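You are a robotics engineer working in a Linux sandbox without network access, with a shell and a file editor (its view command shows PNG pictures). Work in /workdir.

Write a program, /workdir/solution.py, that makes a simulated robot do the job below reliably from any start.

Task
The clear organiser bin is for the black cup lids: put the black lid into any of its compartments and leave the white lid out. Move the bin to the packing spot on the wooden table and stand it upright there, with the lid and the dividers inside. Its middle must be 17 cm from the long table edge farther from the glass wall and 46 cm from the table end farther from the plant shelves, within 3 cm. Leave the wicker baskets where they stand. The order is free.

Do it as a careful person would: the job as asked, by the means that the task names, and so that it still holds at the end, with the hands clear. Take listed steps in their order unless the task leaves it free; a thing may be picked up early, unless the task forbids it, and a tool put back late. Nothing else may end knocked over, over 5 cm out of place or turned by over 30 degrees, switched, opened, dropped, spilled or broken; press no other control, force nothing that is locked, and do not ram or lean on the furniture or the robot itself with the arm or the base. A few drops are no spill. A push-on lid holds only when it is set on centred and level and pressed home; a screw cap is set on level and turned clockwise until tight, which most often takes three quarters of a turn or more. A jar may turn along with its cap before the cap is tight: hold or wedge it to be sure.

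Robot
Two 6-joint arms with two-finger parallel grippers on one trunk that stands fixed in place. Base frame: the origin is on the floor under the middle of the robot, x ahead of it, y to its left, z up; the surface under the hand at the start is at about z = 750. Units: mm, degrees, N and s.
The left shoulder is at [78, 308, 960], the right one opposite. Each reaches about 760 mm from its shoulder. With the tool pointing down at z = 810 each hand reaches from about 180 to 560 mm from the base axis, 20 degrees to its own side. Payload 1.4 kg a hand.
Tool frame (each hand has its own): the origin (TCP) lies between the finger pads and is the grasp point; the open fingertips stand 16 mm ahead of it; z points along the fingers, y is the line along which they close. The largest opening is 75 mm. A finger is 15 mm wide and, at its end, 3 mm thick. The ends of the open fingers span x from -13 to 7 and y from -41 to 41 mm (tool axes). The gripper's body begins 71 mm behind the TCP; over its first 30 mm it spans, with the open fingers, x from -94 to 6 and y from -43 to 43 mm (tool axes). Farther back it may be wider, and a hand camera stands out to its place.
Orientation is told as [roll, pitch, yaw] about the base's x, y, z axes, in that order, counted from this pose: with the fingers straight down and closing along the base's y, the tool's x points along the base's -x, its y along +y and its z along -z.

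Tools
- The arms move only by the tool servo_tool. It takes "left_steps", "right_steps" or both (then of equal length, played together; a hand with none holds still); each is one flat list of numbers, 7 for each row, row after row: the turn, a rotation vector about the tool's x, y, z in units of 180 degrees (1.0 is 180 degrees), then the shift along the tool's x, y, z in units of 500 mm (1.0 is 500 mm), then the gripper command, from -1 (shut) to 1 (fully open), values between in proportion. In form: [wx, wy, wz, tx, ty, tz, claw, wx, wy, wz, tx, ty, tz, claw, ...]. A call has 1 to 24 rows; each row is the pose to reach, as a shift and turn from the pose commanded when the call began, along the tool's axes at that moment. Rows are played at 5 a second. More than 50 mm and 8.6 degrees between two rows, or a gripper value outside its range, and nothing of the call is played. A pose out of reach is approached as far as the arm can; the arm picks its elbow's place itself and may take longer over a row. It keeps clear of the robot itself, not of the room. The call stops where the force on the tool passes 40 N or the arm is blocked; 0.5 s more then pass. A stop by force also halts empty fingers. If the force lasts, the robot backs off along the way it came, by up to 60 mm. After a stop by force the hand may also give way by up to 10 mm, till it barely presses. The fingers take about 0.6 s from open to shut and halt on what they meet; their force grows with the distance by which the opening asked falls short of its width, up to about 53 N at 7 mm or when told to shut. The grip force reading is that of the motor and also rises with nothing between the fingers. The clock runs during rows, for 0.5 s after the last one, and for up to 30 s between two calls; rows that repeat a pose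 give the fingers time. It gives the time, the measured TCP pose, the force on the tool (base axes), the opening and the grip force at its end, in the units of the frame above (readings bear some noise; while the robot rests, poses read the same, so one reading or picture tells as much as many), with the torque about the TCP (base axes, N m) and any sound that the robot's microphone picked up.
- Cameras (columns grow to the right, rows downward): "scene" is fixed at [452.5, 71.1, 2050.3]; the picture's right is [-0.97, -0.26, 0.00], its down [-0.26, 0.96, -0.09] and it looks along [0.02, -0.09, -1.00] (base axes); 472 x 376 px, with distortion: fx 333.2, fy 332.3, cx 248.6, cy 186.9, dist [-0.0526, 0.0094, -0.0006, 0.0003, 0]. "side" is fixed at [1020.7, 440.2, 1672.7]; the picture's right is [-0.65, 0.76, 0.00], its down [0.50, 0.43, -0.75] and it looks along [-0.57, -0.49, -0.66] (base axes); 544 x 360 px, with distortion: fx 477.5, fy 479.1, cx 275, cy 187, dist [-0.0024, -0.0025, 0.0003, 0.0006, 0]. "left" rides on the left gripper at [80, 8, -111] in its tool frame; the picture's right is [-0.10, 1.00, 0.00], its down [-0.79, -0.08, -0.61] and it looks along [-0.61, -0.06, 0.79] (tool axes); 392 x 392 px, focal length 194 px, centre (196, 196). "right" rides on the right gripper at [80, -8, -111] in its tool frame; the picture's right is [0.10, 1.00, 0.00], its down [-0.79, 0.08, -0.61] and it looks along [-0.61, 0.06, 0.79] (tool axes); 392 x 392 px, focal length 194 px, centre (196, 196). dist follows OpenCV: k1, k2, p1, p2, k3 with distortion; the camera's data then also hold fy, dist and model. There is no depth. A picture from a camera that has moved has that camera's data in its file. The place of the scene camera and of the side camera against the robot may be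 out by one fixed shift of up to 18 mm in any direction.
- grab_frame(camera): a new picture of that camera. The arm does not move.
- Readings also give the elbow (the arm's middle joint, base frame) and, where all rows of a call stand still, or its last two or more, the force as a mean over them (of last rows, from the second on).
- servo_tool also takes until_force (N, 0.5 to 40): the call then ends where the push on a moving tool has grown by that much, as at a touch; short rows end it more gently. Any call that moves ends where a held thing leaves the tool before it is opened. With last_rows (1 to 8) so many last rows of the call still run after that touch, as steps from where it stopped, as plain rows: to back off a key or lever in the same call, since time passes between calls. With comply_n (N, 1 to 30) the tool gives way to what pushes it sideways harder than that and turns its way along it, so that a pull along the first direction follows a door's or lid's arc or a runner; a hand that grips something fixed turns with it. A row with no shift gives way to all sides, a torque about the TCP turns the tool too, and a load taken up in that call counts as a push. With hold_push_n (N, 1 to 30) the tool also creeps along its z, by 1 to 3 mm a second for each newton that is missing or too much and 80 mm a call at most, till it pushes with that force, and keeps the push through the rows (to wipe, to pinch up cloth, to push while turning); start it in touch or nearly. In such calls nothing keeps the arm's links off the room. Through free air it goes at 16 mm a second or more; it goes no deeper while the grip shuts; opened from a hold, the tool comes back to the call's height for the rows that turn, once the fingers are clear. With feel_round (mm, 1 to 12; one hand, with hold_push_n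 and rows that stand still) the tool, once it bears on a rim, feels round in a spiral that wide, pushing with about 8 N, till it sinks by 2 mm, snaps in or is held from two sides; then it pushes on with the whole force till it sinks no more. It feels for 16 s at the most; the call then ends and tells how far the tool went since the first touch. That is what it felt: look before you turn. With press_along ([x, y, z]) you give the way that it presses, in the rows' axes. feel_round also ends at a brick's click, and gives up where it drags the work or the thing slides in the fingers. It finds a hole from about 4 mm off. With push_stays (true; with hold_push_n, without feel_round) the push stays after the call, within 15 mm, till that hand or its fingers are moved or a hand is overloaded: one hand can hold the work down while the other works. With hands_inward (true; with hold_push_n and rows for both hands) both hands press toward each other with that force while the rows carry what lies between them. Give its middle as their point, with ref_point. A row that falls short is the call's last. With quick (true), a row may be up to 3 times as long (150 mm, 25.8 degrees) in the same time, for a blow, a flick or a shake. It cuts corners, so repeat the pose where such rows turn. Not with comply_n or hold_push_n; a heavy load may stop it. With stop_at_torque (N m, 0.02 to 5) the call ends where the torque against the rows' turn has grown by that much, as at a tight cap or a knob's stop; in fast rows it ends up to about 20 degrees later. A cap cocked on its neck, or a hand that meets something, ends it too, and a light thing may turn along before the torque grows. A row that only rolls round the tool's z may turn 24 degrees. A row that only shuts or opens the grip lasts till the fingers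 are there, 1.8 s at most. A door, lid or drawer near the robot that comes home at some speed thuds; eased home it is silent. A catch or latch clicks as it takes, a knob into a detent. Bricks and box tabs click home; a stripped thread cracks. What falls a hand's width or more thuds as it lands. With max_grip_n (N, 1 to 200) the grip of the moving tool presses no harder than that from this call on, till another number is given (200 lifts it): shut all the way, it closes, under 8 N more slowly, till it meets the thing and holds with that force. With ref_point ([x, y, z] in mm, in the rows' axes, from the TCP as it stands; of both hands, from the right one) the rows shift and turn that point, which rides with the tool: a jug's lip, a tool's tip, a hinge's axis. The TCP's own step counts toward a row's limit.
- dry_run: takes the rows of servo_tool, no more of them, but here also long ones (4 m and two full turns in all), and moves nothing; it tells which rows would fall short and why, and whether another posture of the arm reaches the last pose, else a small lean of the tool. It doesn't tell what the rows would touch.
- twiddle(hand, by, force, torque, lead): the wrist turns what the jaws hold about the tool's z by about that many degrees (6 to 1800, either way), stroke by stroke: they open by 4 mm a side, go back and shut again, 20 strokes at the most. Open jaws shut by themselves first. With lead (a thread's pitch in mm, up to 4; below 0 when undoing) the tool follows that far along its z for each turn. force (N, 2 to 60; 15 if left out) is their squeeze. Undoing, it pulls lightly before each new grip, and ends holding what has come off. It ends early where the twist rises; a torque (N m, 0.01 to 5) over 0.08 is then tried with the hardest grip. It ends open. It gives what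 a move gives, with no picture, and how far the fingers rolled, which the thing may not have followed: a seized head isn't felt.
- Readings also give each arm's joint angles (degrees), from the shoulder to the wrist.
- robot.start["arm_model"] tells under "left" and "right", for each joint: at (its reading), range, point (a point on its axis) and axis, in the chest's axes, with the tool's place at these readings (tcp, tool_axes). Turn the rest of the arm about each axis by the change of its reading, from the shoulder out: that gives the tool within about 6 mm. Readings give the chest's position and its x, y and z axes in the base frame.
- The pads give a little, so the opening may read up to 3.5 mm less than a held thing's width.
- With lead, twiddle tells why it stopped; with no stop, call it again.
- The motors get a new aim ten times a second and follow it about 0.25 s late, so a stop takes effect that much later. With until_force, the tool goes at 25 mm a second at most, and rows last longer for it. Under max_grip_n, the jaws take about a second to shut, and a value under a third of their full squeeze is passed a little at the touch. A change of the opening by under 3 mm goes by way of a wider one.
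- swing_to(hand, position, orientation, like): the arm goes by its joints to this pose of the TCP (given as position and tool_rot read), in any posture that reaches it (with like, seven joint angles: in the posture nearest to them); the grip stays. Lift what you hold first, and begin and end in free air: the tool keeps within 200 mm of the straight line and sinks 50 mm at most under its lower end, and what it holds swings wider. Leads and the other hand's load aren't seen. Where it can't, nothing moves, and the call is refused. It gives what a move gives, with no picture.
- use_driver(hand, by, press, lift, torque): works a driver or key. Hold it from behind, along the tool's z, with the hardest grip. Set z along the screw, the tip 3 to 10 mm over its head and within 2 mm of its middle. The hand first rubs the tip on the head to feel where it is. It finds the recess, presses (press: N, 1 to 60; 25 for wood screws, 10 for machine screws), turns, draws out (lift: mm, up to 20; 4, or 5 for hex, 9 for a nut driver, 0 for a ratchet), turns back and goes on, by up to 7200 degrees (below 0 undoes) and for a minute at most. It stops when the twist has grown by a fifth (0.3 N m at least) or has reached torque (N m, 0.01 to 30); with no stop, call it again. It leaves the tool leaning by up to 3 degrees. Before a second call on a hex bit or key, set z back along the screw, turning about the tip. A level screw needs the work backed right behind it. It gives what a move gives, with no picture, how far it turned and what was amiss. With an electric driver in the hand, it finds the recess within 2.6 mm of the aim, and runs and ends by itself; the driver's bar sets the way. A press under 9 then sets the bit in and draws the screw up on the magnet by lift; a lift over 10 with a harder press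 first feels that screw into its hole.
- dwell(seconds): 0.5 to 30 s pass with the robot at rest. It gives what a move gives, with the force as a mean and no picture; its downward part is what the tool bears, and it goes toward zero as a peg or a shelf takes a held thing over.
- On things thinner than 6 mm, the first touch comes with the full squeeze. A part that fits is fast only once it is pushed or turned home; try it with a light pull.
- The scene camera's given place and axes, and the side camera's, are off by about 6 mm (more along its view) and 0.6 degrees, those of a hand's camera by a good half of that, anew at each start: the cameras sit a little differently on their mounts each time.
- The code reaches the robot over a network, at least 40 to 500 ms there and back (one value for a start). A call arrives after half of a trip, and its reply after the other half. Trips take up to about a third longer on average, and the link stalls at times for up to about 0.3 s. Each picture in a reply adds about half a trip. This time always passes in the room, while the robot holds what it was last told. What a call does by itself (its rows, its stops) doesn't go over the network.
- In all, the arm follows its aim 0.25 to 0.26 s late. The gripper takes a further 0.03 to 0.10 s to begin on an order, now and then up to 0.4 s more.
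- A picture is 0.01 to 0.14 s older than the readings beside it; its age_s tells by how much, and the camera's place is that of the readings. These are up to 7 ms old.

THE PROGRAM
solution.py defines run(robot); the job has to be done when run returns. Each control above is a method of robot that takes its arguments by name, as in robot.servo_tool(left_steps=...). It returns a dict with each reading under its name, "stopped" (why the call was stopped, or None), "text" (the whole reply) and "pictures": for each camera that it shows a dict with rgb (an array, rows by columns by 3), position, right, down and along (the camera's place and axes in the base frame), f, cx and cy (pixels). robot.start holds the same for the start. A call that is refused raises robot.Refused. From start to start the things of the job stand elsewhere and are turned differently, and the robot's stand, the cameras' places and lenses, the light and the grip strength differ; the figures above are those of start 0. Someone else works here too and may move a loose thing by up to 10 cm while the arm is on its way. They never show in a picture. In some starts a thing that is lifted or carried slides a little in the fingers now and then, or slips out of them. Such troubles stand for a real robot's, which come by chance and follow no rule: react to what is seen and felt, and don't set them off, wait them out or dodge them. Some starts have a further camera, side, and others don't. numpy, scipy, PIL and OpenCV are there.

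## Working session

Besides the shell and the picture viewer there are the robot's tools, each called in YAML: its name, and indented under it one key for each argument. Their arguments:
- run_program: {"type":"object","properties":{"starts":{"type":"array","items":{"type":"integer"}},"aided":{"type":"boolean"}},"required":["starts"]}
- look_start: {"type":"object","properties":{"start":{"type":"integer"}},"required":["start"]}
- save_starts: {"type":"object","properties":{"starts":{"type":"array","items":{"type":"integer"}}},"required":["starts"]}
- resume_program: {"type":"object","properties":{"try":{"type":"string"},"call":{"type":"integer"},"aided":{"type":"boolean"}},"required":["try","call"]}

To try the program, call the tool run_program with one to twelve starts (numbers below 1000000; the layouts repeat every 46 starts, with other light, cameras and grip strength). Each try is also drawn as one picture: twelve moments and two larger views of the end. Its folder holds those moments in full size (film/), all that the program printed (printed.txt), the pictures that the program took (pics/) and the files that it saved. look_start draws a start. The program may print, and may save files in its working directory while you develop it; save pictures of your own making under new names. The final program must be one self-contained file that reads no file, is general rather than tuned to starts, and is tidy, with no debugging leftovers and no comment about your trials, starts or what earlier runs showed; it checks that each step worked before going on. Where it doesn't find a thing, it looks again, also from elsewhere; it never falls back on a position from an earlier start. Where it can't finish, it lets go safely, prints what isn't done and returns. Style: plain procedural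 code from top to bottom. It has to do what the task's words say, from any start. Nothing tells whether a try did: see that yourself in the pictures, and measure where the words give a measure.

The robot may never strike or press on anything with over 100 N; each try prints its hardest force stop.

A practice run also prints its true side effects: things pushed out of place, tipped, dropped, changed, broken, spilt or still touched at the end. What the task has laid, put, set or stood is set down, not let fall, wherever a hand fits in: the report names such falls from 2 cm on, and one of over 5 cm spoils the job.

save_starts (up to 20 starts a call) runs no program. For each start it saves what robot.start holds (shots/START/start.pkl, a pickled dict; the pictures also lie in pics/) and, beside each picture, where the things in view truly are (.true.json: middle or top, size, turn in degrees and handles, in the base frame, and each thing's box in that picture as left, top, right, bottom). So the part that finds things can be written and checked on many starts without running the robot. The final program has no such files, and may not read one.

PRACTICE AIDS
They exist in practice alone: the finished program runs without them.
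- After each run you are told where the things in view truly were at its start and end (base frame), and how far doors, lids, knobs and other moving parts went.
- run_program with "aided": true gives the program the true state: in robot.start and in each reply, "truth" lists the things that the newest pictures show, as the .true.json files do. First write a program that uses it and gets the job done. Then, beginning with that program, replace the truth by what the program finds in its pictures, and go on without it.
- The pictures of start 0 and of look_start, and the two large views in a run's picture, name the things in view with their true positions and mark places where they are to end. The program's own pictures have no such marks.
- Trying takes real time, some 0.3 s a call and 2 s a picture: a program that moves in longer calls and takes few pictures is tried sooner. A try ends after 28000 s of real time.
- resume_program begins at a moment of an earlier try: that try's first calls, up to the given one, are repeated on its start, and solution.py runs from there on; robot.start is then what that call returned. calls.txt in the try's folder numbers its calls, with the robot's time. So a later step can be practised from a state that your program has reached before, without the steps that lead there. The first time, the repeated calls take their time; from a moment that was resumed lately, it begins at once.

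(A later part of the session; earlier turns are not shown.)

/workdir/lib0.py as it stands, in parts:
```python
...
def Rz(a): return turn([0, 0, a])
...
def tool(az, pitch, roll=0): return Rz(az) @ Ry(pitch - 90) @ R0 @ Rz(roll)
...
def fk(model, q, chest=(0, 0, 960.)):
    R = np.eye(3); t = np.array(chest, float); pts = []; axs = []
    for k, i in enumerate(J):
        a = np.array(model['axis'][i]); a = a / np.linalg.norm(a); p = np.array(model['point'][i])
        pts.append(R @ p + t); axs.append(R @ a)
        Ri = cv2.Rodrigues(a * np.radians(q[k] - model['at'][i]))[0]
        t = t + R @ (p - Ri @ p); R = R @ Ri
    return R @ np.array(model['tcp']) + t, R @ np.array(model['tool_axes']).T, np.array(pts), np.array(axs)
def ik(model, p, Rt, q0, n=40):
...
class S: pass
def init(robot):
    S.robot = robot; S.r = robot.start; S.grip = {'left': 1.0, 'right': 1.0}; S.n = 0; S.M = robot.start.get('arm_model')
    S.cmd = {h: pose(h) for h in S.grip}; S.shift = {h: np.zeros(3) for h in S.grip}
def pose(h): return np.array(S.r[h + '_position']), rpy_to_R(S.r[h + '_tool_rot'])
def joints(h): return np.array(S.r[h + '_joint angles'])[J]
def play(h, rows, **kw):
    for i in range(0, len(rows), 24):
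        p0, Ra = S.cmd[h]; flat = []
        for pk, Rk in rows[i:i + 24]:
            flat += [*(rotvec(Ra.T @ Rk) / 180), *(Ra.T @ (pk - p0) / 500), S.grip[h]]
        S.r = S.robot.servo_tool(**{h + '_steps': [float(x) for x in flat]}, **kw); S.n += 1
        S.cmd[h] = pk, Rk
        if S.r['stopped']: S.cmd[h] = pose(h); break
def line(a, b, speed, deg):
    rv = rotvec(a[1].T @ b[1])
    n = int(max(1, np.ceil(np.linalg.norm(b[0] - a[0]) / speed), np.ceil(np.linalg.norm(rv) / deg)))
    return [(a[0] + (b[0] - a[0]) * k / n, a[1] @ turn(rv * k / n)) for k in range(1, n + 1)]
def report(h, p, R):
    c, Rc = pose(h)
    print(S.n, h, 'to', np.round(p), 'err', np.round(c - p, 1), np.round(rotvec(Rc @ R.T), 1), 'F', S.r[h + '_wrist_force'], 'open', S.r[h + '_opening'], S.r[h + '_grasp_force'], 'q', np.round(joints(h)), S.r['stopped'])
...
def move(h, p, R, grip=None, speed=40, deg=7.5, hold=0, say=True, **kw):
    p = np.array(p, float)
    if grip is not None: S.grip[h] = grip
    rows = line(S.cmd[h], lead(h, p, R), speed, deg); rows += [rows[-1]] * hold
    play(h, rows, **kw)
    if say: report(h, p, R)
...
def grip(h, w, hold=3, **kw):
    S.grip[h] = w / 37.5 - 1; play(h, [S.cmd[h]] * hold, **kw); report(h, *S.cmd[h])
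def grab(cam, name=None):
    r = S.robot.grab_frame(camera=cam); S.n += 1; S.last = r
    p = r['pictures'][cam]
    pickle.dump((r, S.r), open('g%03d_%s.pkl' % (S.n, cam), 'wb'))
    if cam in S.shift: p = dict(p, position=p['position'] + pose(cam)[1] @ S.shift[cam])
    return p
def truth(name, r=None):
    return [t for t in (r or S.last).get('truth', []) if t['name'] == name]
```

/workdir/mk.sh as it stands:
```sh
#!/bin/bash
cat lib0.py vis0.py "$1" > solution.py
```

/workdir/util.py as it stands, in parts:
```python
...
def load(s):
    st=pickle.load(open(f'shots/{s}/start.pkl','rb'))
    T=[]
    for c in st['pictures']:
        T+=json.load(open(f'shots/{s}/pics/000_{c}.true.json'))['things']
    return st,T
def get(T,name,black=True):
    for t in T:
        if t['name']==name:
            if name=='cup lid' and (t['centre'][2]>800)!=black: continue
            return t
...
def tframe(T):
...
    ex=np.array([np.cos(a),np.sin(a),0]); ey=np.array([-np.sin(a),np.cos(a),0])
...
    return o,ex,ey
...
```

```bash
cd /workdir && cat util.py && cat e4.py && cat show.py mont.py && ls runs shots
```

```text
import json,pickle,os,cv2,numpy as np
def load(s):
    st=pickle.load(open(f'shots/{s}/start.pkl','rb'))
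    T=[]
    for c in st['pictures']:
        T+=json.load(open(f'shots/{s}/pics/000_{c}.true.json'))['things']
    return st,T
def get(T,name,black=True):
    for t in T:
        if t['name']==name:
            if name=='cup lid' and (t['centre'][2]>800)!=black: continue
            return t
def project(p,P):
    d=np.asarray(P,float)-p['position']
    z=d@p['along']; z=np.where(z>1,z,np.nan)
    x=d@p['right']/z; y=d@p['down']/z
    if 'dist' in p:
        k1,k2,p1,p2,k3=p['dist']; r2=x*x+y*y
        g=1+k1*r2+k2*r2**2+k3*r2**3
        x,y=x*g+2*p1*x*y+p2*(r2+2*x*x), y*g+p1*(r2+2*y*y)+2*p2*x*y
    return np.stack([p['cx']+p['f']*x,p['cy']+p.get('fy',p['f'])*y],-1)
def tframe(T):
    b=get(T,'cup lid'); a=np.radians(b['yaw']+90)
    ex=np.array([np.cos(a),np.sin(a),0]); ey=np.array([-np.sin(a),np.cos(a),0])
    o=np.array([*b['centre'][:2],0])-340*ex-880*ey
    return o,ex,ey
def ortho(p,o,ex,ey,z,xr,yr,res):
    xs=np.arange(xr[1],xr[0],-res); ys=np.arange(yr[1],yr[0],-res)
    P=o+xs[:,None,None]*ex+ys[None,:,None]*ey+np.array([0,0,z])
    uv=np.nan_to_num(project(p,P),nan=-9).astype(np.float32)
    return cv2.remap(p['rgb'],uv[...,0],uv[...,1],cv2.INTER_CUBIC)
def mont(ims,n,fn):
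    H=max(i.shape[0] for i in ims);W=max(i.shape[1] for i in ims)
    ims=[cv2.copyMakeBorder(i,0,H-i.shape[0],0,W-i.shape[1],0) for i in ims]
    while len(ims)%n: ims.append(np.zeros_like(ims[0]))
    cv2.imwrite(fn,np.vstack([np.hstack(ims[i:i+n]) for i in range(0,len(ims),n)])[...,::-1])
def black():
    ts = [t for t in truth('cup lid') if np.linalg.norm(np.array(t['centre']) - S.white) > 3]
    return ts[0] if ts else None
def look(x0):
    p = grab('left'); x, g, s = fit_lid(p, x0, hand_mask(p, *pose('left'), S.r['left_opening']))
    t = black(); print('   lid', x.round(1), g.sum(), s.sum(), 'true', t and (t['centre'], t['tilt']))
    return x
def run(robot):
    init(robot); S.last = robot.start; h = 'left'
    lids = [np.array(t['centre']) for t in truth('cup lid')]
    S.white = min(lids, key=lambda c: c[2]); c = max(lids, key=lambda c: c[2])
    B = np.array(truth('clear organiser bin')[0]['centre'])
    x, g, s = fit_fingers(robot.start['pictures'][h], *pose(h), 1); S.shift[h] = x; print(x, g.mean())
    pitch, pp = {550: (25, 60), 538: (35, 75), 555: (48, 68)}[int(B[0])]
    print('PITCH', pitch, pp)
    p, R = pose('right'); move('right', [300, -400, 1000], tool(-15, 80))
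    L = np.array([c[0], c[1], 853, 0, 0.])
    def at(L, r, dz=0, w=22):
        R = turn([L[3], L[4], 0]); T = tool(0, pitch, 90); z = T[:, 2]; n = np.cross(z, [0, 1, 0])
        tip = np.array([-46.7 + r, 0, -max(r, 0) * np.tan(np.radians(pitch)) + dz])
        return L[:3] + R @ (tip - 16 * z + w / 2 * n + 1 * T[:, 0]), R @ T
    p, R = at(L, -35, 20)
    move(h, pose(h)[0] + [0, 0, 40], pose(h)[1])
    move(h, p + [0, 0, 30], R, grip=0.5)
    move(h, p, R)
    L = look(L)
    exact(h, *at(L, -8, -5), speed=15)
    L = look(L)
    exact(h, *at(L, 13), speed=6)
    look(L); grab('side')
    grip(h, 0, hold=5, max_grip_n=20)
    look(L); grab('side')
    p, R = pose(h)
    move(h, p + [-5, 0, 50], R, speed=10)
    grab(h); grab('side'); print(black())
    T = tool(0, pp, 90); z = T[:, 2]
    foot = np.array([B[0] - 5 - 118 + 94 * np.cos(np.radians(pp)) + 35, B[1] + 120, 754])
    p = foot - 94 * z
    move(h, pose(h)[0] + [0, 0, 80], pose(h)[1])
    move(h, p + [-20, 0, 180], tool(-15, min(pp, 60), 90))
    grab(h); grab('side'); print(black())
    move(h, p + [0, 0, 110], T)
    exact(h, p + [0, 0, 20], T, speed=15)
    grab(h); grab('side'); print(black())
    exact(h, p + [0, 0, 5], T, speed=5)
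    grab(h); grab('side'); print(black())
    grip(h, 36, hold=4)
    grab(h); grab('side'); print(black())
    move(h, pose(h)[0] - 30 * z, T, speed=6)
    grab(h); grab('side'); print(black())
    move(h, p + [-40, 0, 150], T)
    grab(h); grab('side'); print(black())
import sys,glob
from util import *
d=sys.argv[1]; sc=float(sys.argv[2]); n=int(sys.argv[3])
fs=sorted(glob.glob(d+'/pics/*.png'))
if len(sys.argv)>4: fs=[f for f in fs if any(k in os.path.basename(f) for k in sys.argv[4:])]
ims=[]
for f in fs:
    im=cv2.imread(f)[...,::-1]; im=cv2.resize(im,None,fx=sc,fy=sc,interpolation=cv2.INTER_CUBIC)
    cv2.putText(im,os.path.basename(f)[:-4],(5,18),0,0.55,(255,255,0),1); ims.append(im)
mont(ims,n,'v/a.png'); print(len(ims))
import pickle,sys,cv2,numpy as np,os
cam=sys.argv[1]; ss=[int(x) for x in sys.argv[3:]]
ims=[]
for s in ss:
    if not os.path.exists(f'shots/{s}/start.pkl'): continue
    st=pickle.load(open(f'shots/{s}/start.pkl','rb'))
    if cam not in st['pictures']: continue
    im=st['pictures'][cam]['rgb'][...,::-1].copy()
    cv2.putText(im,str(s),(5,20),0,0.7,(0,255,255),2)
    ims.append(im)
H=max(i.shape[0] for i in ims);W=max(i.shape[1] for i in ims)
ims=[cv2.copyMakeBorder(i,0,H-i.shape[0],0,W-i.shape[1],0) for i in ims]
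n=4
while len(ims)%n: ims.append(np.zeros_like(ims[0]))
cv2.imwrite(sys.argv[2],np.vstack([np.hstack(ims[i:i+n]) for i in range(0,len(ims),n)]))
runs:
002_start1
004_start0
005_start0
006_start2
006_start6
007_start13
007_start24
007_start7

shots:
0
1
10
11
12
13
14
15
16
17
18
19
2
20
21
22
23
24
25
26
27
28
29
3
30
31
32
33
34
35
36
37
39
4
5
6
7
8
9
```

View /workdir/start0/pics/000_scene.png

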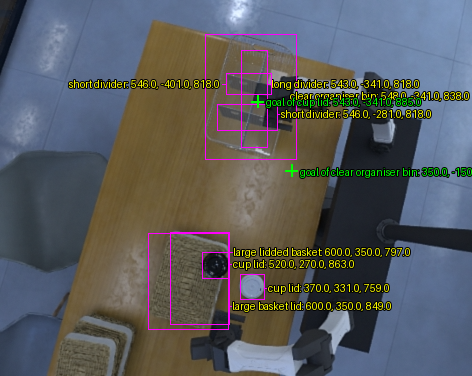

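```bash
cd /workdir && python3 mont.py scene v/a.png 0 1 2 3 4 5 6 7 8 9 10 11 && python3 mont.py scene v/b.png 12 13 14 15 16 17 18 19 20 21 22 23 && python3 mont.py scene v/c.png 24 25 26 27 28 29 30 31 32 33 34 35 36 37 39; cat shots/0/pics/000_scene.true.json | head -c 3000
```

```text
{"time_s": 0.0, "things": [{"name": "cup lid", "centre": [520.0, 270.0, 863.0], "size": [94.0, 93.0, 19.0], "yaw": -90.0, "tilt": 0, "foot_top_z": [853.0, 872.0], "box": [202, 252, 229, 278]}, {"name": "clear organiser bin", "centre": [548.0, -341.0, 838.0], "size": [395.0, 250.0, 176.0], "yaw": -90.0, "tilt": 0, "foot_top_z": [750.0, 926.0], "handles": [[555.0, -145.0, 910.0], [555.0, -537.0, 910.0]], "box": [205, 34, 296, 159]}, {"name": "wooden table", "top": [620.0, 100.0, 750.0], "size": [1360.0, 800.0], "yaw": -90.0}, {"name": "long divider", "centre": [543.0, -341.0, 818.0], "size": [378.0, 3.0, 128.0], "yaw": -90.0, "tilt": 0, "foot_top_z": [754.0, 882.0], "box": [241, 50, 267, 147]}, {"name": "short divider", "centre": [546.0, -281.0, 818.0], "size": [236.0, 3.0, 128.0], "yaw": 0.0, "tilt": 0, "foot_top_z": [754.0, 882.0], "box": [217, 104, 277, 130]}, {"name": "cup lid", "centre": [370.0, 331.0, 759.0], "size": [94.0, 93.0, 19.0], "yaw": -90.0, "tilt": 0, "foot_top_z": [750.0, 769.0], "box": [240, 274, 264, 299]}, {"name": "short divider", "centre": [546.0, -401.0, 818.0], "size": [236.0, 3.0, 128.0], "yaw": 0.0, "tilt": 0, "foot_top_z": [754.0, 882.0], "box": [226, 73, 271, 94]}, {"name": "large basket lid", "centre": [600.0, 350.0, 849.0], "size": [300.0, 220.0, 8.0], "yaw": -90.0, "tilt": 0, "foot_top_z": [845.0, 853.0], "box": [148, 233, 228, 329]}, {"name": "large lidded basket", "centre": [600.0, 350.0, 797.0], "size": [300.0, 220.0, 95.0], "yaw": -90.0, "tilt": 0, "foot_top_z":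 [750.0, 845.0], "box": [170, 232, 229, 324]}]}
```

View /workdir/v/a.png

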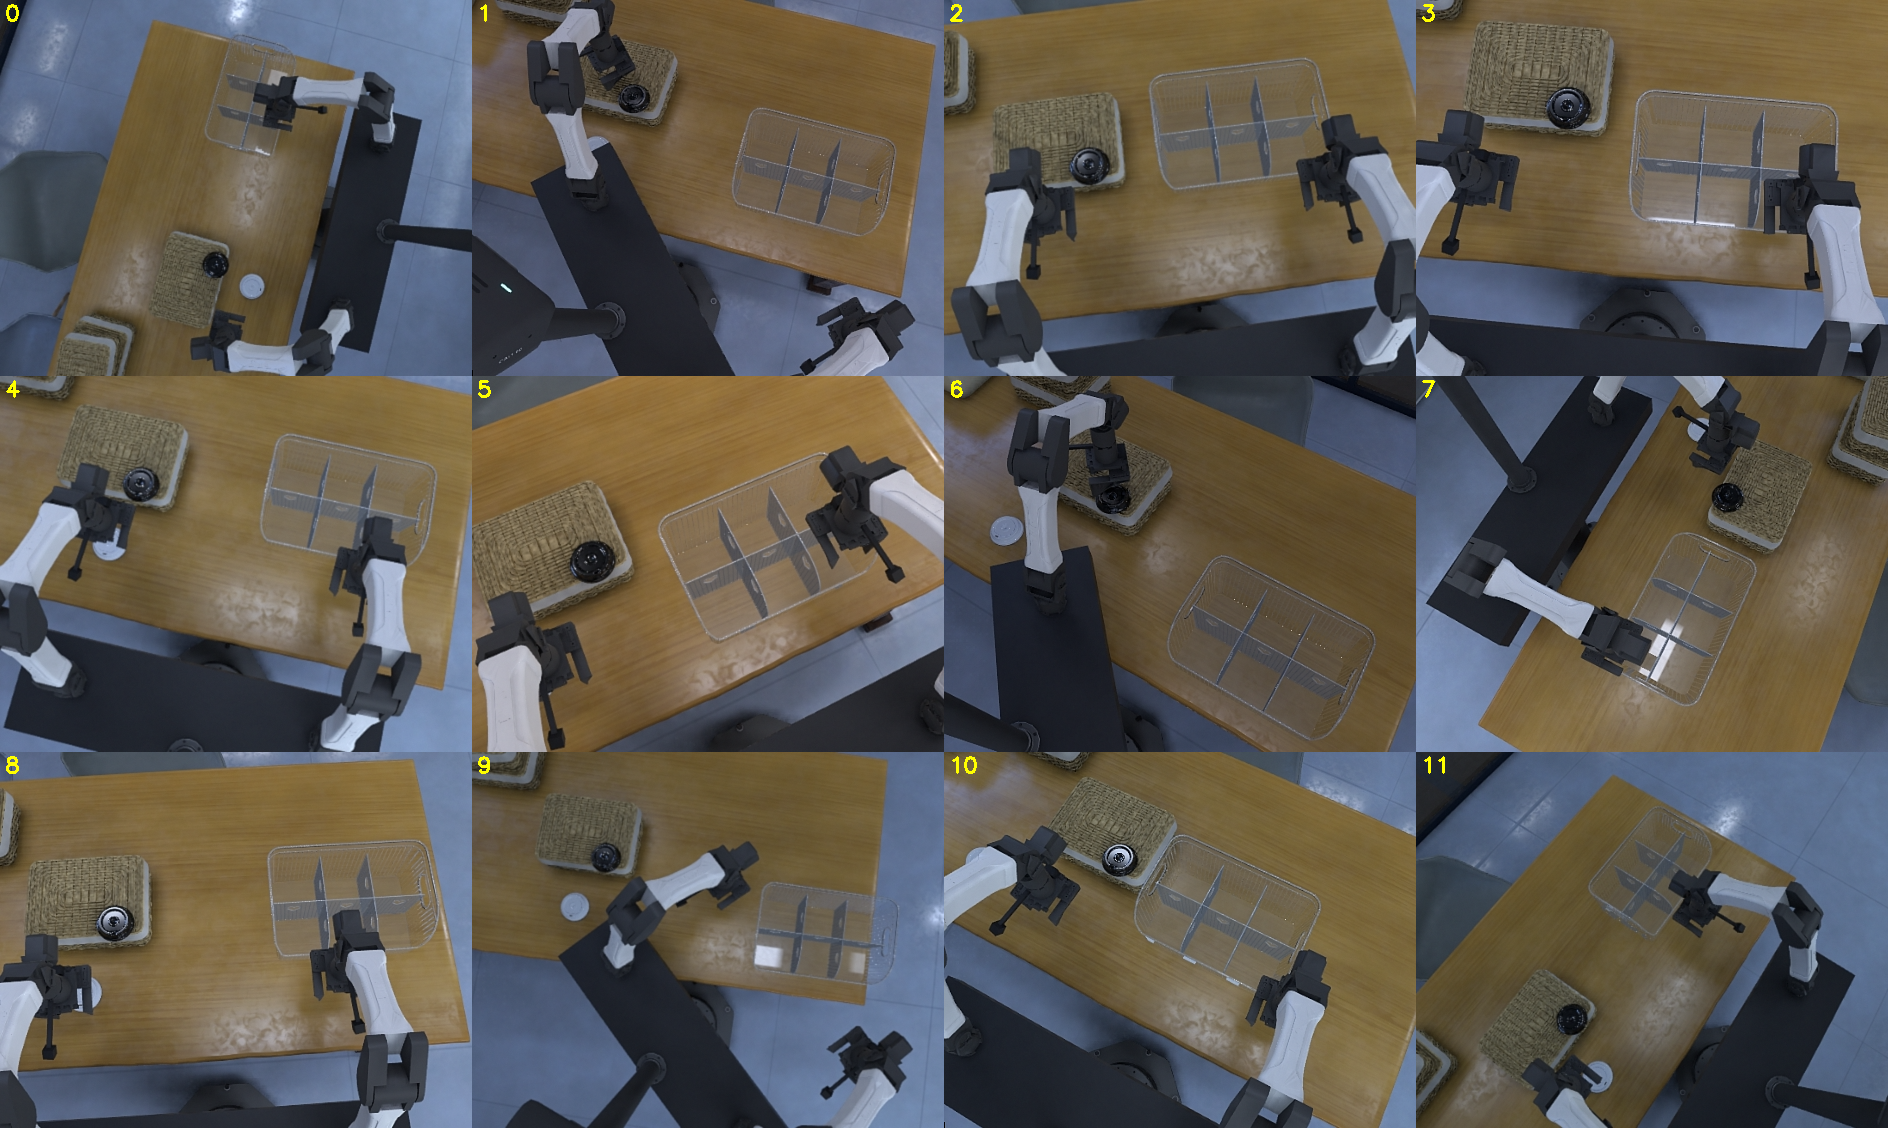

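```bash
cd /workdir && cat > t14.py <<'E'
from util import *
import glob
for n in 'hi':
    d=pickle.load(open(f'runs/004_start0/{n}.pkl','rb'))
    print(type(d), [k for k in (d if isinstance(d,dict) else d[0])])
E
python3 t14.py; cat t13.py; cat t12.py; ls runs/004_start0 runs/004_start0/pics
```

```text
<class 'dict'> ['stopped', 'text', 'taken', 'truth', 'pictures']
<class 'dict'> ['stopped', 'text', 'taken', 'truth', 'pictures']
from util import *
ims=[]
for s,cam,box,k in[(4,'side',(30,200,310,360),3.4),(7,'side',(50,190,350,360),3.2),(3,'side',(160,90,340,290),3),(1,'side',(200,80,380,250),3.5)]:
    st,T=load(s); im=st['pictures'][cam]['rgb'][box[1]:box[3],box[0]:box[2]]
    ims.append(cv2.resize((255*(im/200.).clip(0,1)).astype(np.uint8),None,fx=k,fy=k,interpolation=cv2.INTER_CUBIC))
for n in 'hi':
    p=pickle.load(open('runs/004_start0/'+n+'.pkl','rb'))['pictures']['right']
    ims.append(cv2.resize((255*(p['rgb'][:260]/200.).clip(0,1)).astype(np.uint8),None,fx=2.4,fy=2.4,interpolation=cv2.INTER_CUBIC))
mont(ims,2,'v/a.png')
from util import *
import glob
ims=[]
for s in(7,13,24):
    fs=sorted(glob.glob(f'runs/007_start{s}/g*_left.pkl'))[:5]
    for f in fs:
        p=pickle.load(open(f,'rb'))[0]['pictures']['left']
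        im=cv2.resize((255*(p['rgb'][50:290,80:320]/255.)**.7).astype(np.uint8),None,fx=1.6,fy=1.6,interpolation=cv2.INTER_CUBIC); ims.append(im)
mont(ims,5,'v/a.png')
runs/004_start0:
a.pkl
b.pkl
c.pkl
calls.txt
d.pkl
e.pkl
f.pkl
film
film.png
g.pkl
h.pkl
i.pkl
pics
printed.txt
solution.py

runs/004_start0/pics:
000_left.json
000_left.png
000_right.json
000_right.png
000_scene.json
000_scene.png
000_side.json
000_side.png
004_left.json
004_left.png
007_left.json
007_left.png
009_left.json
009_left.png
013_left.json
013_left.png
015_left.json
015_left.png
016_scene.json
016_scene.png
017_side.json
017_side.png
019_right.json
019_right.png
021_right.json
021_right.png
```

View /workdir/v/b.png

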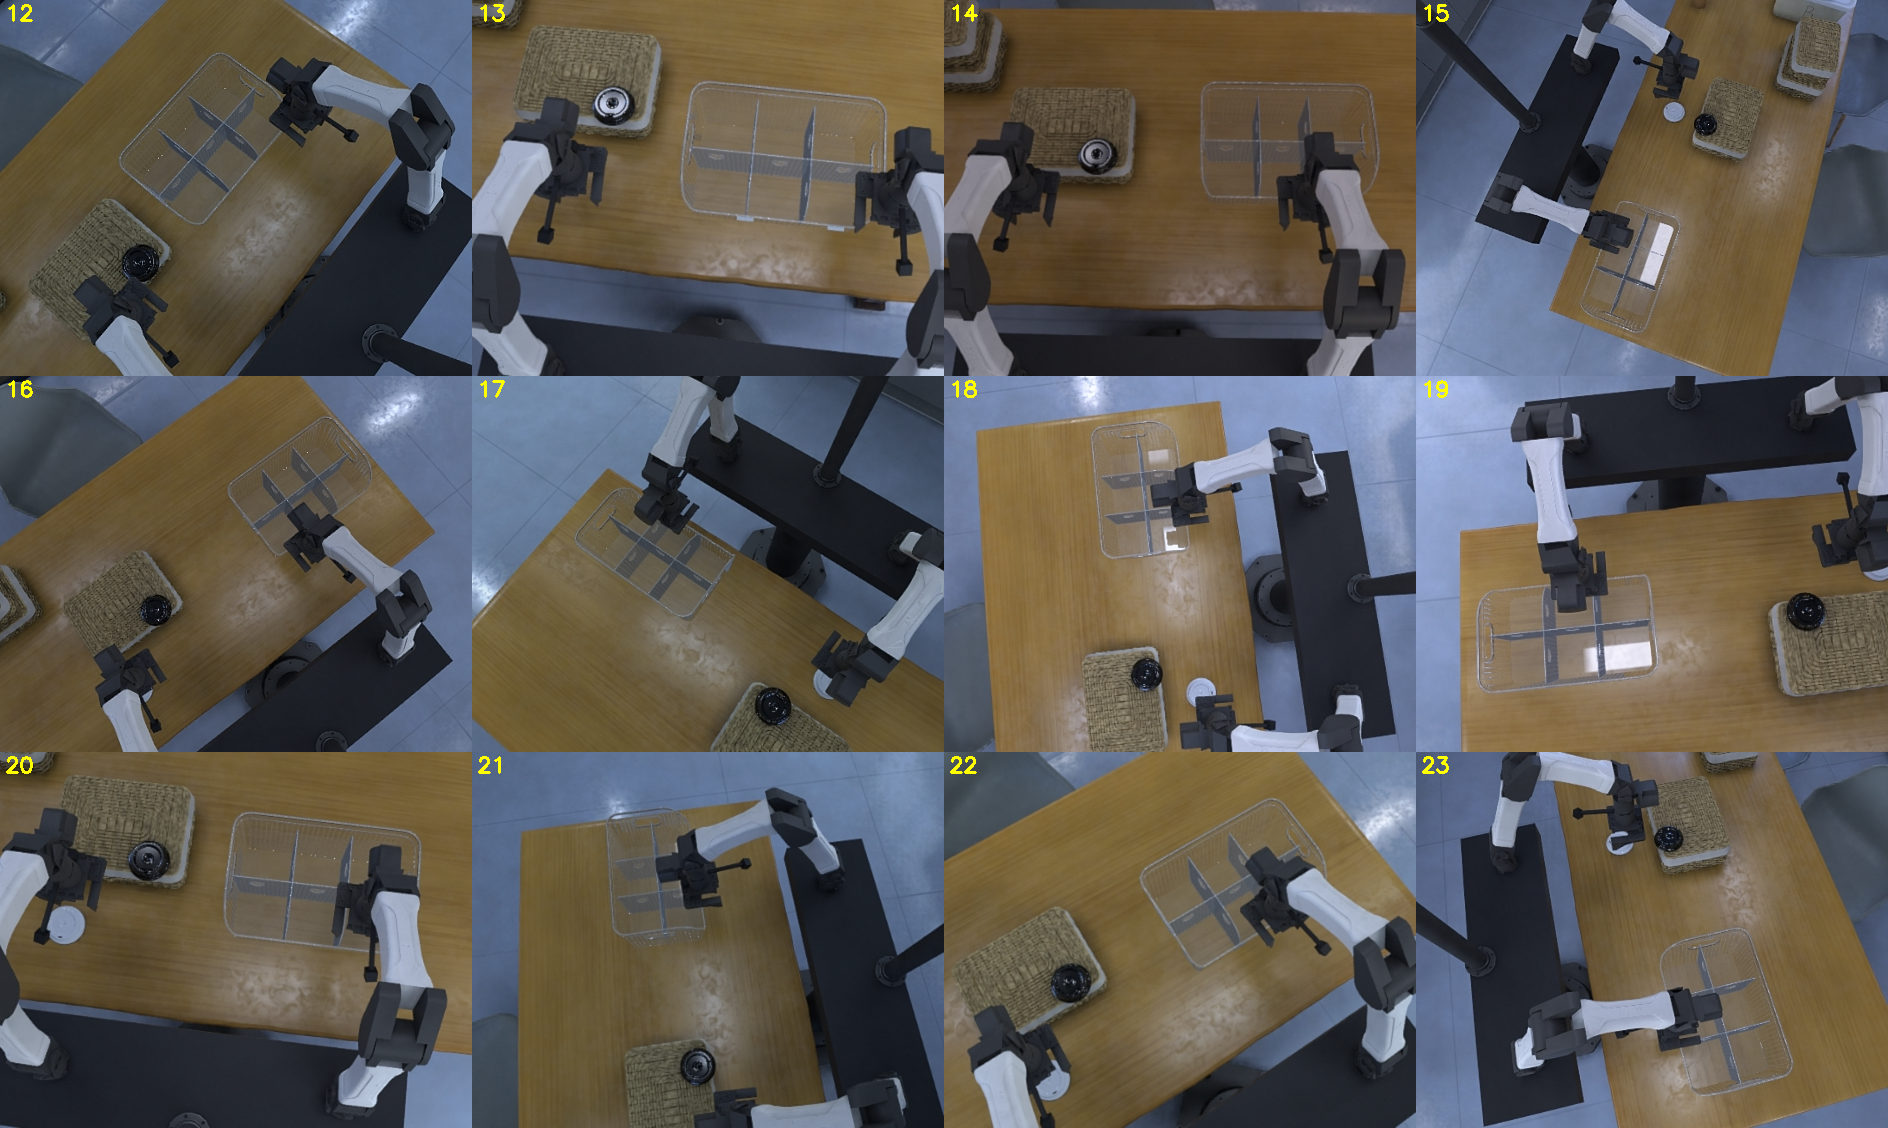

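```bash
cd /workdir && cat > t15.py <<'E'
from util import *
from lib0 import *
for s in list(range(38))+[39]:
    st,T=load(s); o,ex,ey=tframe(T); az=np.degrees(np.arctan2(ex[1],ex[0]))
    b=np.array(get(T,'clear organiser bin')['centre']); b[2]=0
    g=o+170*ex+460*ey
    out=[]
    for h in('right','left'):
        m=st['arm_model'][h]; q0=np.array(st[h+'_joint angles'])[J]
        for off in (-120,0,120):
          best=''
          for roll in(90,-90):
            r=''
            for c in (b,g):
                p=c-120*ex+off*ey+[0,0,840]
                q,e,mg=ik(m,p,tool(az,84,roll),q0,60)
                r+= '%3d'%mg if e<1 else '  -'
            best+=r+' '
          out.append(best)
    print('%2d'%s,round(az),b[:2],np.round([(b-o)@ex,(b-o)@ey]),np.round(g[:2]),'|'.join(out))
E
python3 t15.py; python3 -c "
import pickle;st=pickle.load(open('/workdir/shots/0/start.pkl','rb'));print(st['arm_model']['right']);print(st.keys())"
```

```text
 0 0 [ 548. -341.] [368. 269.] [ 350. -150.]  40 20   9 23 | 41  -  28 39 | 22  -  44 43 |  -  -   -  - |  -  9   -  - |  - 37   -  - 
 1 45 [598.  76.] [247. 341.] [460. 106.]   - 32   - 18 |  - 33  18 34 | 19 17  19 31 |  -  -   -  - |  - 24   -  - | 24 41   -  - 
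 2 0 [ 620. -140.] [390. 520.] [ 400. -200.]  28 31  37 29 | 12 12  30 39 |  -  -   - 46 |  -  -   -  - |  -  -   -  - |  - 26   -  - 
 3 0 [ 524. -177.] [244. 533.] [ 450. -250.]  35 46  36 22 | 14 26  44 44 |  -  1  35 47 |  -  -   -  - |  -  -   -  - | 13  -   -  - 
 4 0 [ 629. -243.] [399. 367.] [ 400. -150.]  35 29  25 32 | 26  0  35 47 | 10  -  26 41 |  -  -   -  - |  -  -   -  - |  - 34   -  - 
 5 0 [ 492. -169.] [212. 541.] [ 450. -250.]  34 46  38 22 | 11 26  46 44 |  -  1  37 47 |  -  -   -  - |  -  -   -  - | 22  -   -  - 
 6 45 [510.  74.] [183. 352.] [425. 141.]  23 35  11 25 | 33 26  26 35 | 25 11  32 26 |  -  -   -  - |  0 33   -  - | 34 44   -  - 
 7 0 [ 550. -150.] [370. 510.] [ 350. -200.]  30 22  39 20 | 11  7  40 31 |  -  -  28 47 |  -  -   -  - |  -  -   -  - | 15 29   -  - 
 8 0 [ 642. -361.] [362. 299.] [ 450. -200.]  23 42  10 33 | 33 15  25 49 | 26  -  33 43 |  -  -   -  - |  -  -   -  - |  - 21   -  - 
 9 45 [587.   8.] [191. 200.] [389. 177.]   - 35   1 31 | 24 20  14 32 | 32  5  29 19 |  - 19   -  - |  - 39   -  - | 13 39   -  - 
10 0 [603. -89.] [323. 571.] [ 450. -200.]  21 42  37 33 |  5 15  27 49 |  -  -   - 43 |  -  -   -  - |  -  -   -  - | 17 21   -  - 
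11 0 [ 648. -368.] [418. 342.] [ 400. -250.]  20 36  10 20 | 31 26  24 33 | 26  -  32 49 |  -  -   -  - |  -  -   -  - |  - 11   -  - 
12 0 [ 595. -125.] [415. 535.] [ 350. -200.]  26 22  40 20 |  9  7  33 31 |  -  -  11 47 |  -  -   -  - |  -  -   -  - |  3 29   -  - 
13 0 [ 538. -100.] [258. 510.] [ 450. -150.]  22 31  45 42 |  3  5  38 48 |  -  -  21 38 |  -  -   -  - |  -  -   -  - | 28 31   -  - 
14 0 [ 608. -270.] [378. 440.] [ 400. -250.]  37 36  21 20 | 29 26  38 34 | 13  -  33 49 |  -  -   -  - |  -  -   -  - |  - 11   -  - 
15 0 [ 528. -375.] [248. 285.] [ 450. -200.]  39 42   3 33 | 46 15  22 49 | 27  -  42 43 |  -  -   -  - |  -  -   -  - |  - 21   -  - 
16 0 [ 603. -402.] [373. 308.] [ 400. -250.]  26 36   4 20 | 37 26  19 34 | 31  -  36 49 |  -  -   -  - |  -  -   -  - |  - 11   -  - 
17 0 [ 453. -277.] [173. 383.] [ 450. -200.]  49 42  16 33 | 32 15  42 49 |  6  -  48 43 |  -  -   -  - |  -  -   -  - |  - 21   -  - 
18 0 [ 575. -369.] [295. 341.] [ 450. -250.]  34 46   7 22 | 42 26  24 44 | 26  1  42 47 |  -  -   -  - |  -  -   -  - |  -  -   -  - 
19 0 [ 555. -341.] [325. 319.] [ 400. -200.]  39 31   9 29 | 41 12  28 39 | 22  -  44 46 |  -  -   -  - |  -  -   -  - |  - 26   -  - 
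20 0 [ 505. -210.] [325. 500.] [ 350. -250.]  41 27  30 18 | 19 20  47 25 |  0  -  40 43 |  -  -   -  - |  -  -   -  - |  - 18   -  - 
21 0 [ 573. -390.] [393. 320.] [ 350. -250.]  32 27   4 18 | 41 20  21 25 | 30  -  39 43 |  -  -   -  - |  -  -   -  - |  - 18   -  - 
22 0 [ 569. -280.] [339. 430.] [ 400. -250.]  41 36  19 20 | 31 26  37 33 | 13  -  39 49 |  -  -   -  - |  -  -   -  - |  - 11   -  - 
23 0 [ 570. -294.] [340. 316.] [ 400. -150.]  40 29  17 32 | 33  0  35 47 | 15  -  40 41 |  -  -   -  - |  -  -   -  - |  - 34   -  - 
24 0 [ 555. -153.] [375. 507.] [ 350. -200.]  30 22  39 20 | 12  7  40 31 |  -  -  28 47 |  -  -   -  - |  -  -   -  - | 12 29   -  - 
25 0 [ 508. -326.] [278. 384.] [ 400. -250.]  44 36   9 20 | 40 26  31 34 | 18  -  47 49 |  -  -   -  - |  -  -   -  - |  - 11   -  - 
26 0 [ 568. -136.] [288. 524.] [ 450. -200.]  28 42  41 33 | 10 15  37 49 |  -  -  22 43 |  -  -   -  - |  -  -   -  - | 14 21   -  - 
27 0 [ 659. -181.] [379. 479.] [ 450. -200.]  32 42  32 33 | 18 15  25 49 |  5  -   - 43 |  -  -   -  - |  -  -   -  - |  - 21   -  - 
28 0 [ 632. -202.] [352. 508.] [ 450. -250.]  36 46  30 22 | 20 26  32 44 |  6  1  19 47 |  -  -   -  - |  -  -   -  - |  -  -   -  - 
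29 45 [571.  29.] [244. 227.] [354. 142.]   - 36   3 32 | 26 19  17 40 | 32  2  32 29 |  - 18   -  - |  - 38   -  - | 21 41   -  - 
30 0 [ 706. -271.] [426. 389.] [ 450. -200.]  10 42  19 33 | 20 15  18 49 | 15  -   - 43 |  -  -   -  - |  -  -   -  - |  - 21   -  - 
31 0 [ 575. -431.] [345. 279.] [ 400. -250.]  27 36   - 20 | 39 26  15 34 | 36  -  32 49 |  -  -   -  - |  -  -   -  - |  - 11   -  - 
32 45 [541. 122.] [289. 413.] [424.  71.]   - 39  14 17 | 20 33  23 35 | 22 16  17 39 |  -  -   -  - |  9 23   -  - | 36 40   -  - 
33 0 [ 576. -477.] [346. 183.] [ 400. -200.]  17 31   - 29 | 35 12   8 39 | 42  -  26 46 |  -  -   -  - |  -  -   -  - |  - 26   -  - 
34 0 [ 560. -515.] [280. 145.] [ 450. -200.]   8 42   - 33 | 34 15   2 49 | 42  -  20 43 |  -  -   -  - |  -  -   -  - |  - 21   -  - 
35 0 [ 518. -244.] [338. 416.] [ 350. -200.]  46 22  24 20 | 25  7  45 31 |  5  -  42 47 |  -  -   -  - |  -  -   -  - |  - 29   -  - 
36 0 [ 453. -237.] [223. 373.] [ 400. -150.]  45 29  25 32 | 23  0  46 47 |  -  -  46 41 |  -  -   -  - |  -  -   -  - |  1 34   -  - 
37 0 [ 498. -320.] [318. 290.] [ 350. -150.]  46 20  10 23 | 39  -  32 39 | 17  -  47 43 |  -  -   -  - |  -  9   -  - |  - 37   -  - 
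39 0 [ 565. -149.] [335. 511.] [ 400. -200.]  30 31  39 29 | 11 12  39 39 |  -  -  25 46 |  -  -   -  - |  -  -   -  - |  9 26   -  - 
{'at': [0.29, 26.83, 0.0, 93.26, 59.83, 90.36, -0.29], 'range': [[-148.0, 173.0], [-88.0, 118.0], [0.0, 0.0], [2.0, 175.0], [-88.0, 88.0], [2.0, 178.0], [-118.0, 118.0]], 'point': [[60.0, -300.0, -40.9], [80.0, -299.9, 0.0], [80.0, -299.9, 0.0], [199.2, -299.3, 235.6], [441.2, -298.0, 164.7], [480.8, -297.8, 90.7], [441.4, -298.3, 55.4]], 'axis': [[0.0, 0.0, 1.0], [-0.0051, 1.0, 0.0], [0.0, 0.0, 0.0], [-0.0051, 1.0, 0.0], [-0.0051, 1.0, 0.0], [-1.0, -0.0051, -0.0014], [0.0014, -0.0063, -1.0]], 'slides': [False, False, False, False, False, False, False], 'tcp': [397.6, -299.5, -75.7], 'tool_axes': [[-0.9999, -0.0102, -0.0014], [-0.0102, 0.9999, -0.0063], [0.0014, -0.0063, -1.0]]}
dict_keys(['stopped', 'text', 'time', 'left_position', 'left_tool_rot', 'left_wrist_force', 'left_wrist_torque', 'left_opening', 'left_grasp_force', 'left_joint angles', 'left_elbow', 'right_position', 'right_tool_rot', 'right_wrist_force', 'right_wrist_torque', 'right_opening', 'right_grasp_force', 'right_joint angles', 'right_elbow', 'chest position', 'chest axes', 'pictures', 'arm_model'])
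```

```bash
cd /workdir && cat >> lib0.py <<'E'
def travel(h, p, R, grip=None):
    if grip is not None: S.grip[h] = grip
    m = S.M[h]; q0 = ik(m, *S.cmd[h], joints(h))[0]; q1, e, mg = ik(m, np.array(p, float), R, q0, 80)
    if e > 1: print('UNREACHABLE', np.round(p), e)
    for n in range(1, 200):
        rows = [fk(m, q0 + (q1 - q0) * k / n)[:2] for k in range(n + 1)]
        if all(len(line(a, b, 42, 7.5)) == 1 for a, b in zip(rows, rows[1:])): break
    play(h, rows[1:]); report(h, np.array(p, float), R)
E
cat > e5.py <<'E'
def binpose():
    t = truth('clear organiser bin')[0]; return np.array(t['centre']), t['yaw'] + 90, t['tilt']
def run(robot):
    init(robot); S.last = robot.start
    B, az, _ = binpose(); A = Rz(az); ex, ey = A[:, 0], A[:, 1]
    c = max([np.array(t['centre']) for t in truth('cup lid')], key=lambda c: c[2])
    o = c * [1, 1, 0] - 340 * ex - 880 * ey
    for h in ('left', 'right'):
        p, R = pose(h); move(h, [p[0], p[1], 1000], tool(0, 80))
    for h, s in (('left', 1), ('right', -1)):
        a = az + 75 * s
        travel(h, Rz(a) @ [300, 0, 1020] + [60, 300 * s, 0], tool(a, 75))
    grab('scene'); grab('side'); grab('left'); grab('right')
    h = 'right'
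    by = (B - o) @ ey
    for x, y, z, pitch, g in ((60, by * .6, 1120, 65, -1), (60, by * .6, 1120, 65, 1), (100, by * .6, 1200, 55, 1)):
        travel(h, o + A @ [x, y, z], tool(az, pitch), g)
        grab(h)
    G = o + 170 * ex + 460 * ey; B0 = B * [1, 1, 0]
    best = []
    for roll in (90, -90):
        for off in (0, -110, 110):
            r = [ik(S.M[h], cc - 120 * ex + off * ey + [0, 0, z], tool(az, 84, roll), joints(h), 80) for cc in (B0, G) for z in (840, 930)]
            best.append((min(mg if e < 1 else -1 for q, e, mg in r) - abs(off) * .1, roll, off))
    print(best); _, roll, off = max(best); T = tool(az, 84, roll)
    w = B0 - 120 * ex + off * ey
    travel(h, w + [0, 0, 980], tool(az, 75, roll), 0.6); grab(h)
    move(h, w + [0, 0, 920], T); grab(h)
    move(h, w + [0, 0, 838], T, speed=15); grab(h); grab('side'); print(binpose())
    grip(h, 0, hold=5, max_grip_n=200); grab(h); grab('side'); print(binpose())
    p, R = pose(h)
    for k in (.33, .66, 1):
        move(h, p + (G - B0) * k, R, speed=15); grab('scene'); print(binpose(), G)
    grab(h); grab('side')
    grip(h, 40); grab('side'); print(binpose())
    move(h, pose(h)[0] + [0, 0, 110], T); grab(h); print(binpose())
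    travel(h, o + A @ [60, 300, 1120], tool(az, 65), 1); grab(h)
    a = az - 75
    travel(h, Rz(a) @ [300, 0, 1020] + [60, -300, 0], tool(a, 75))
    grab('scene'); print(binpose(), G)
E
./mk.sh e5.py
```

```text
(no output)
```

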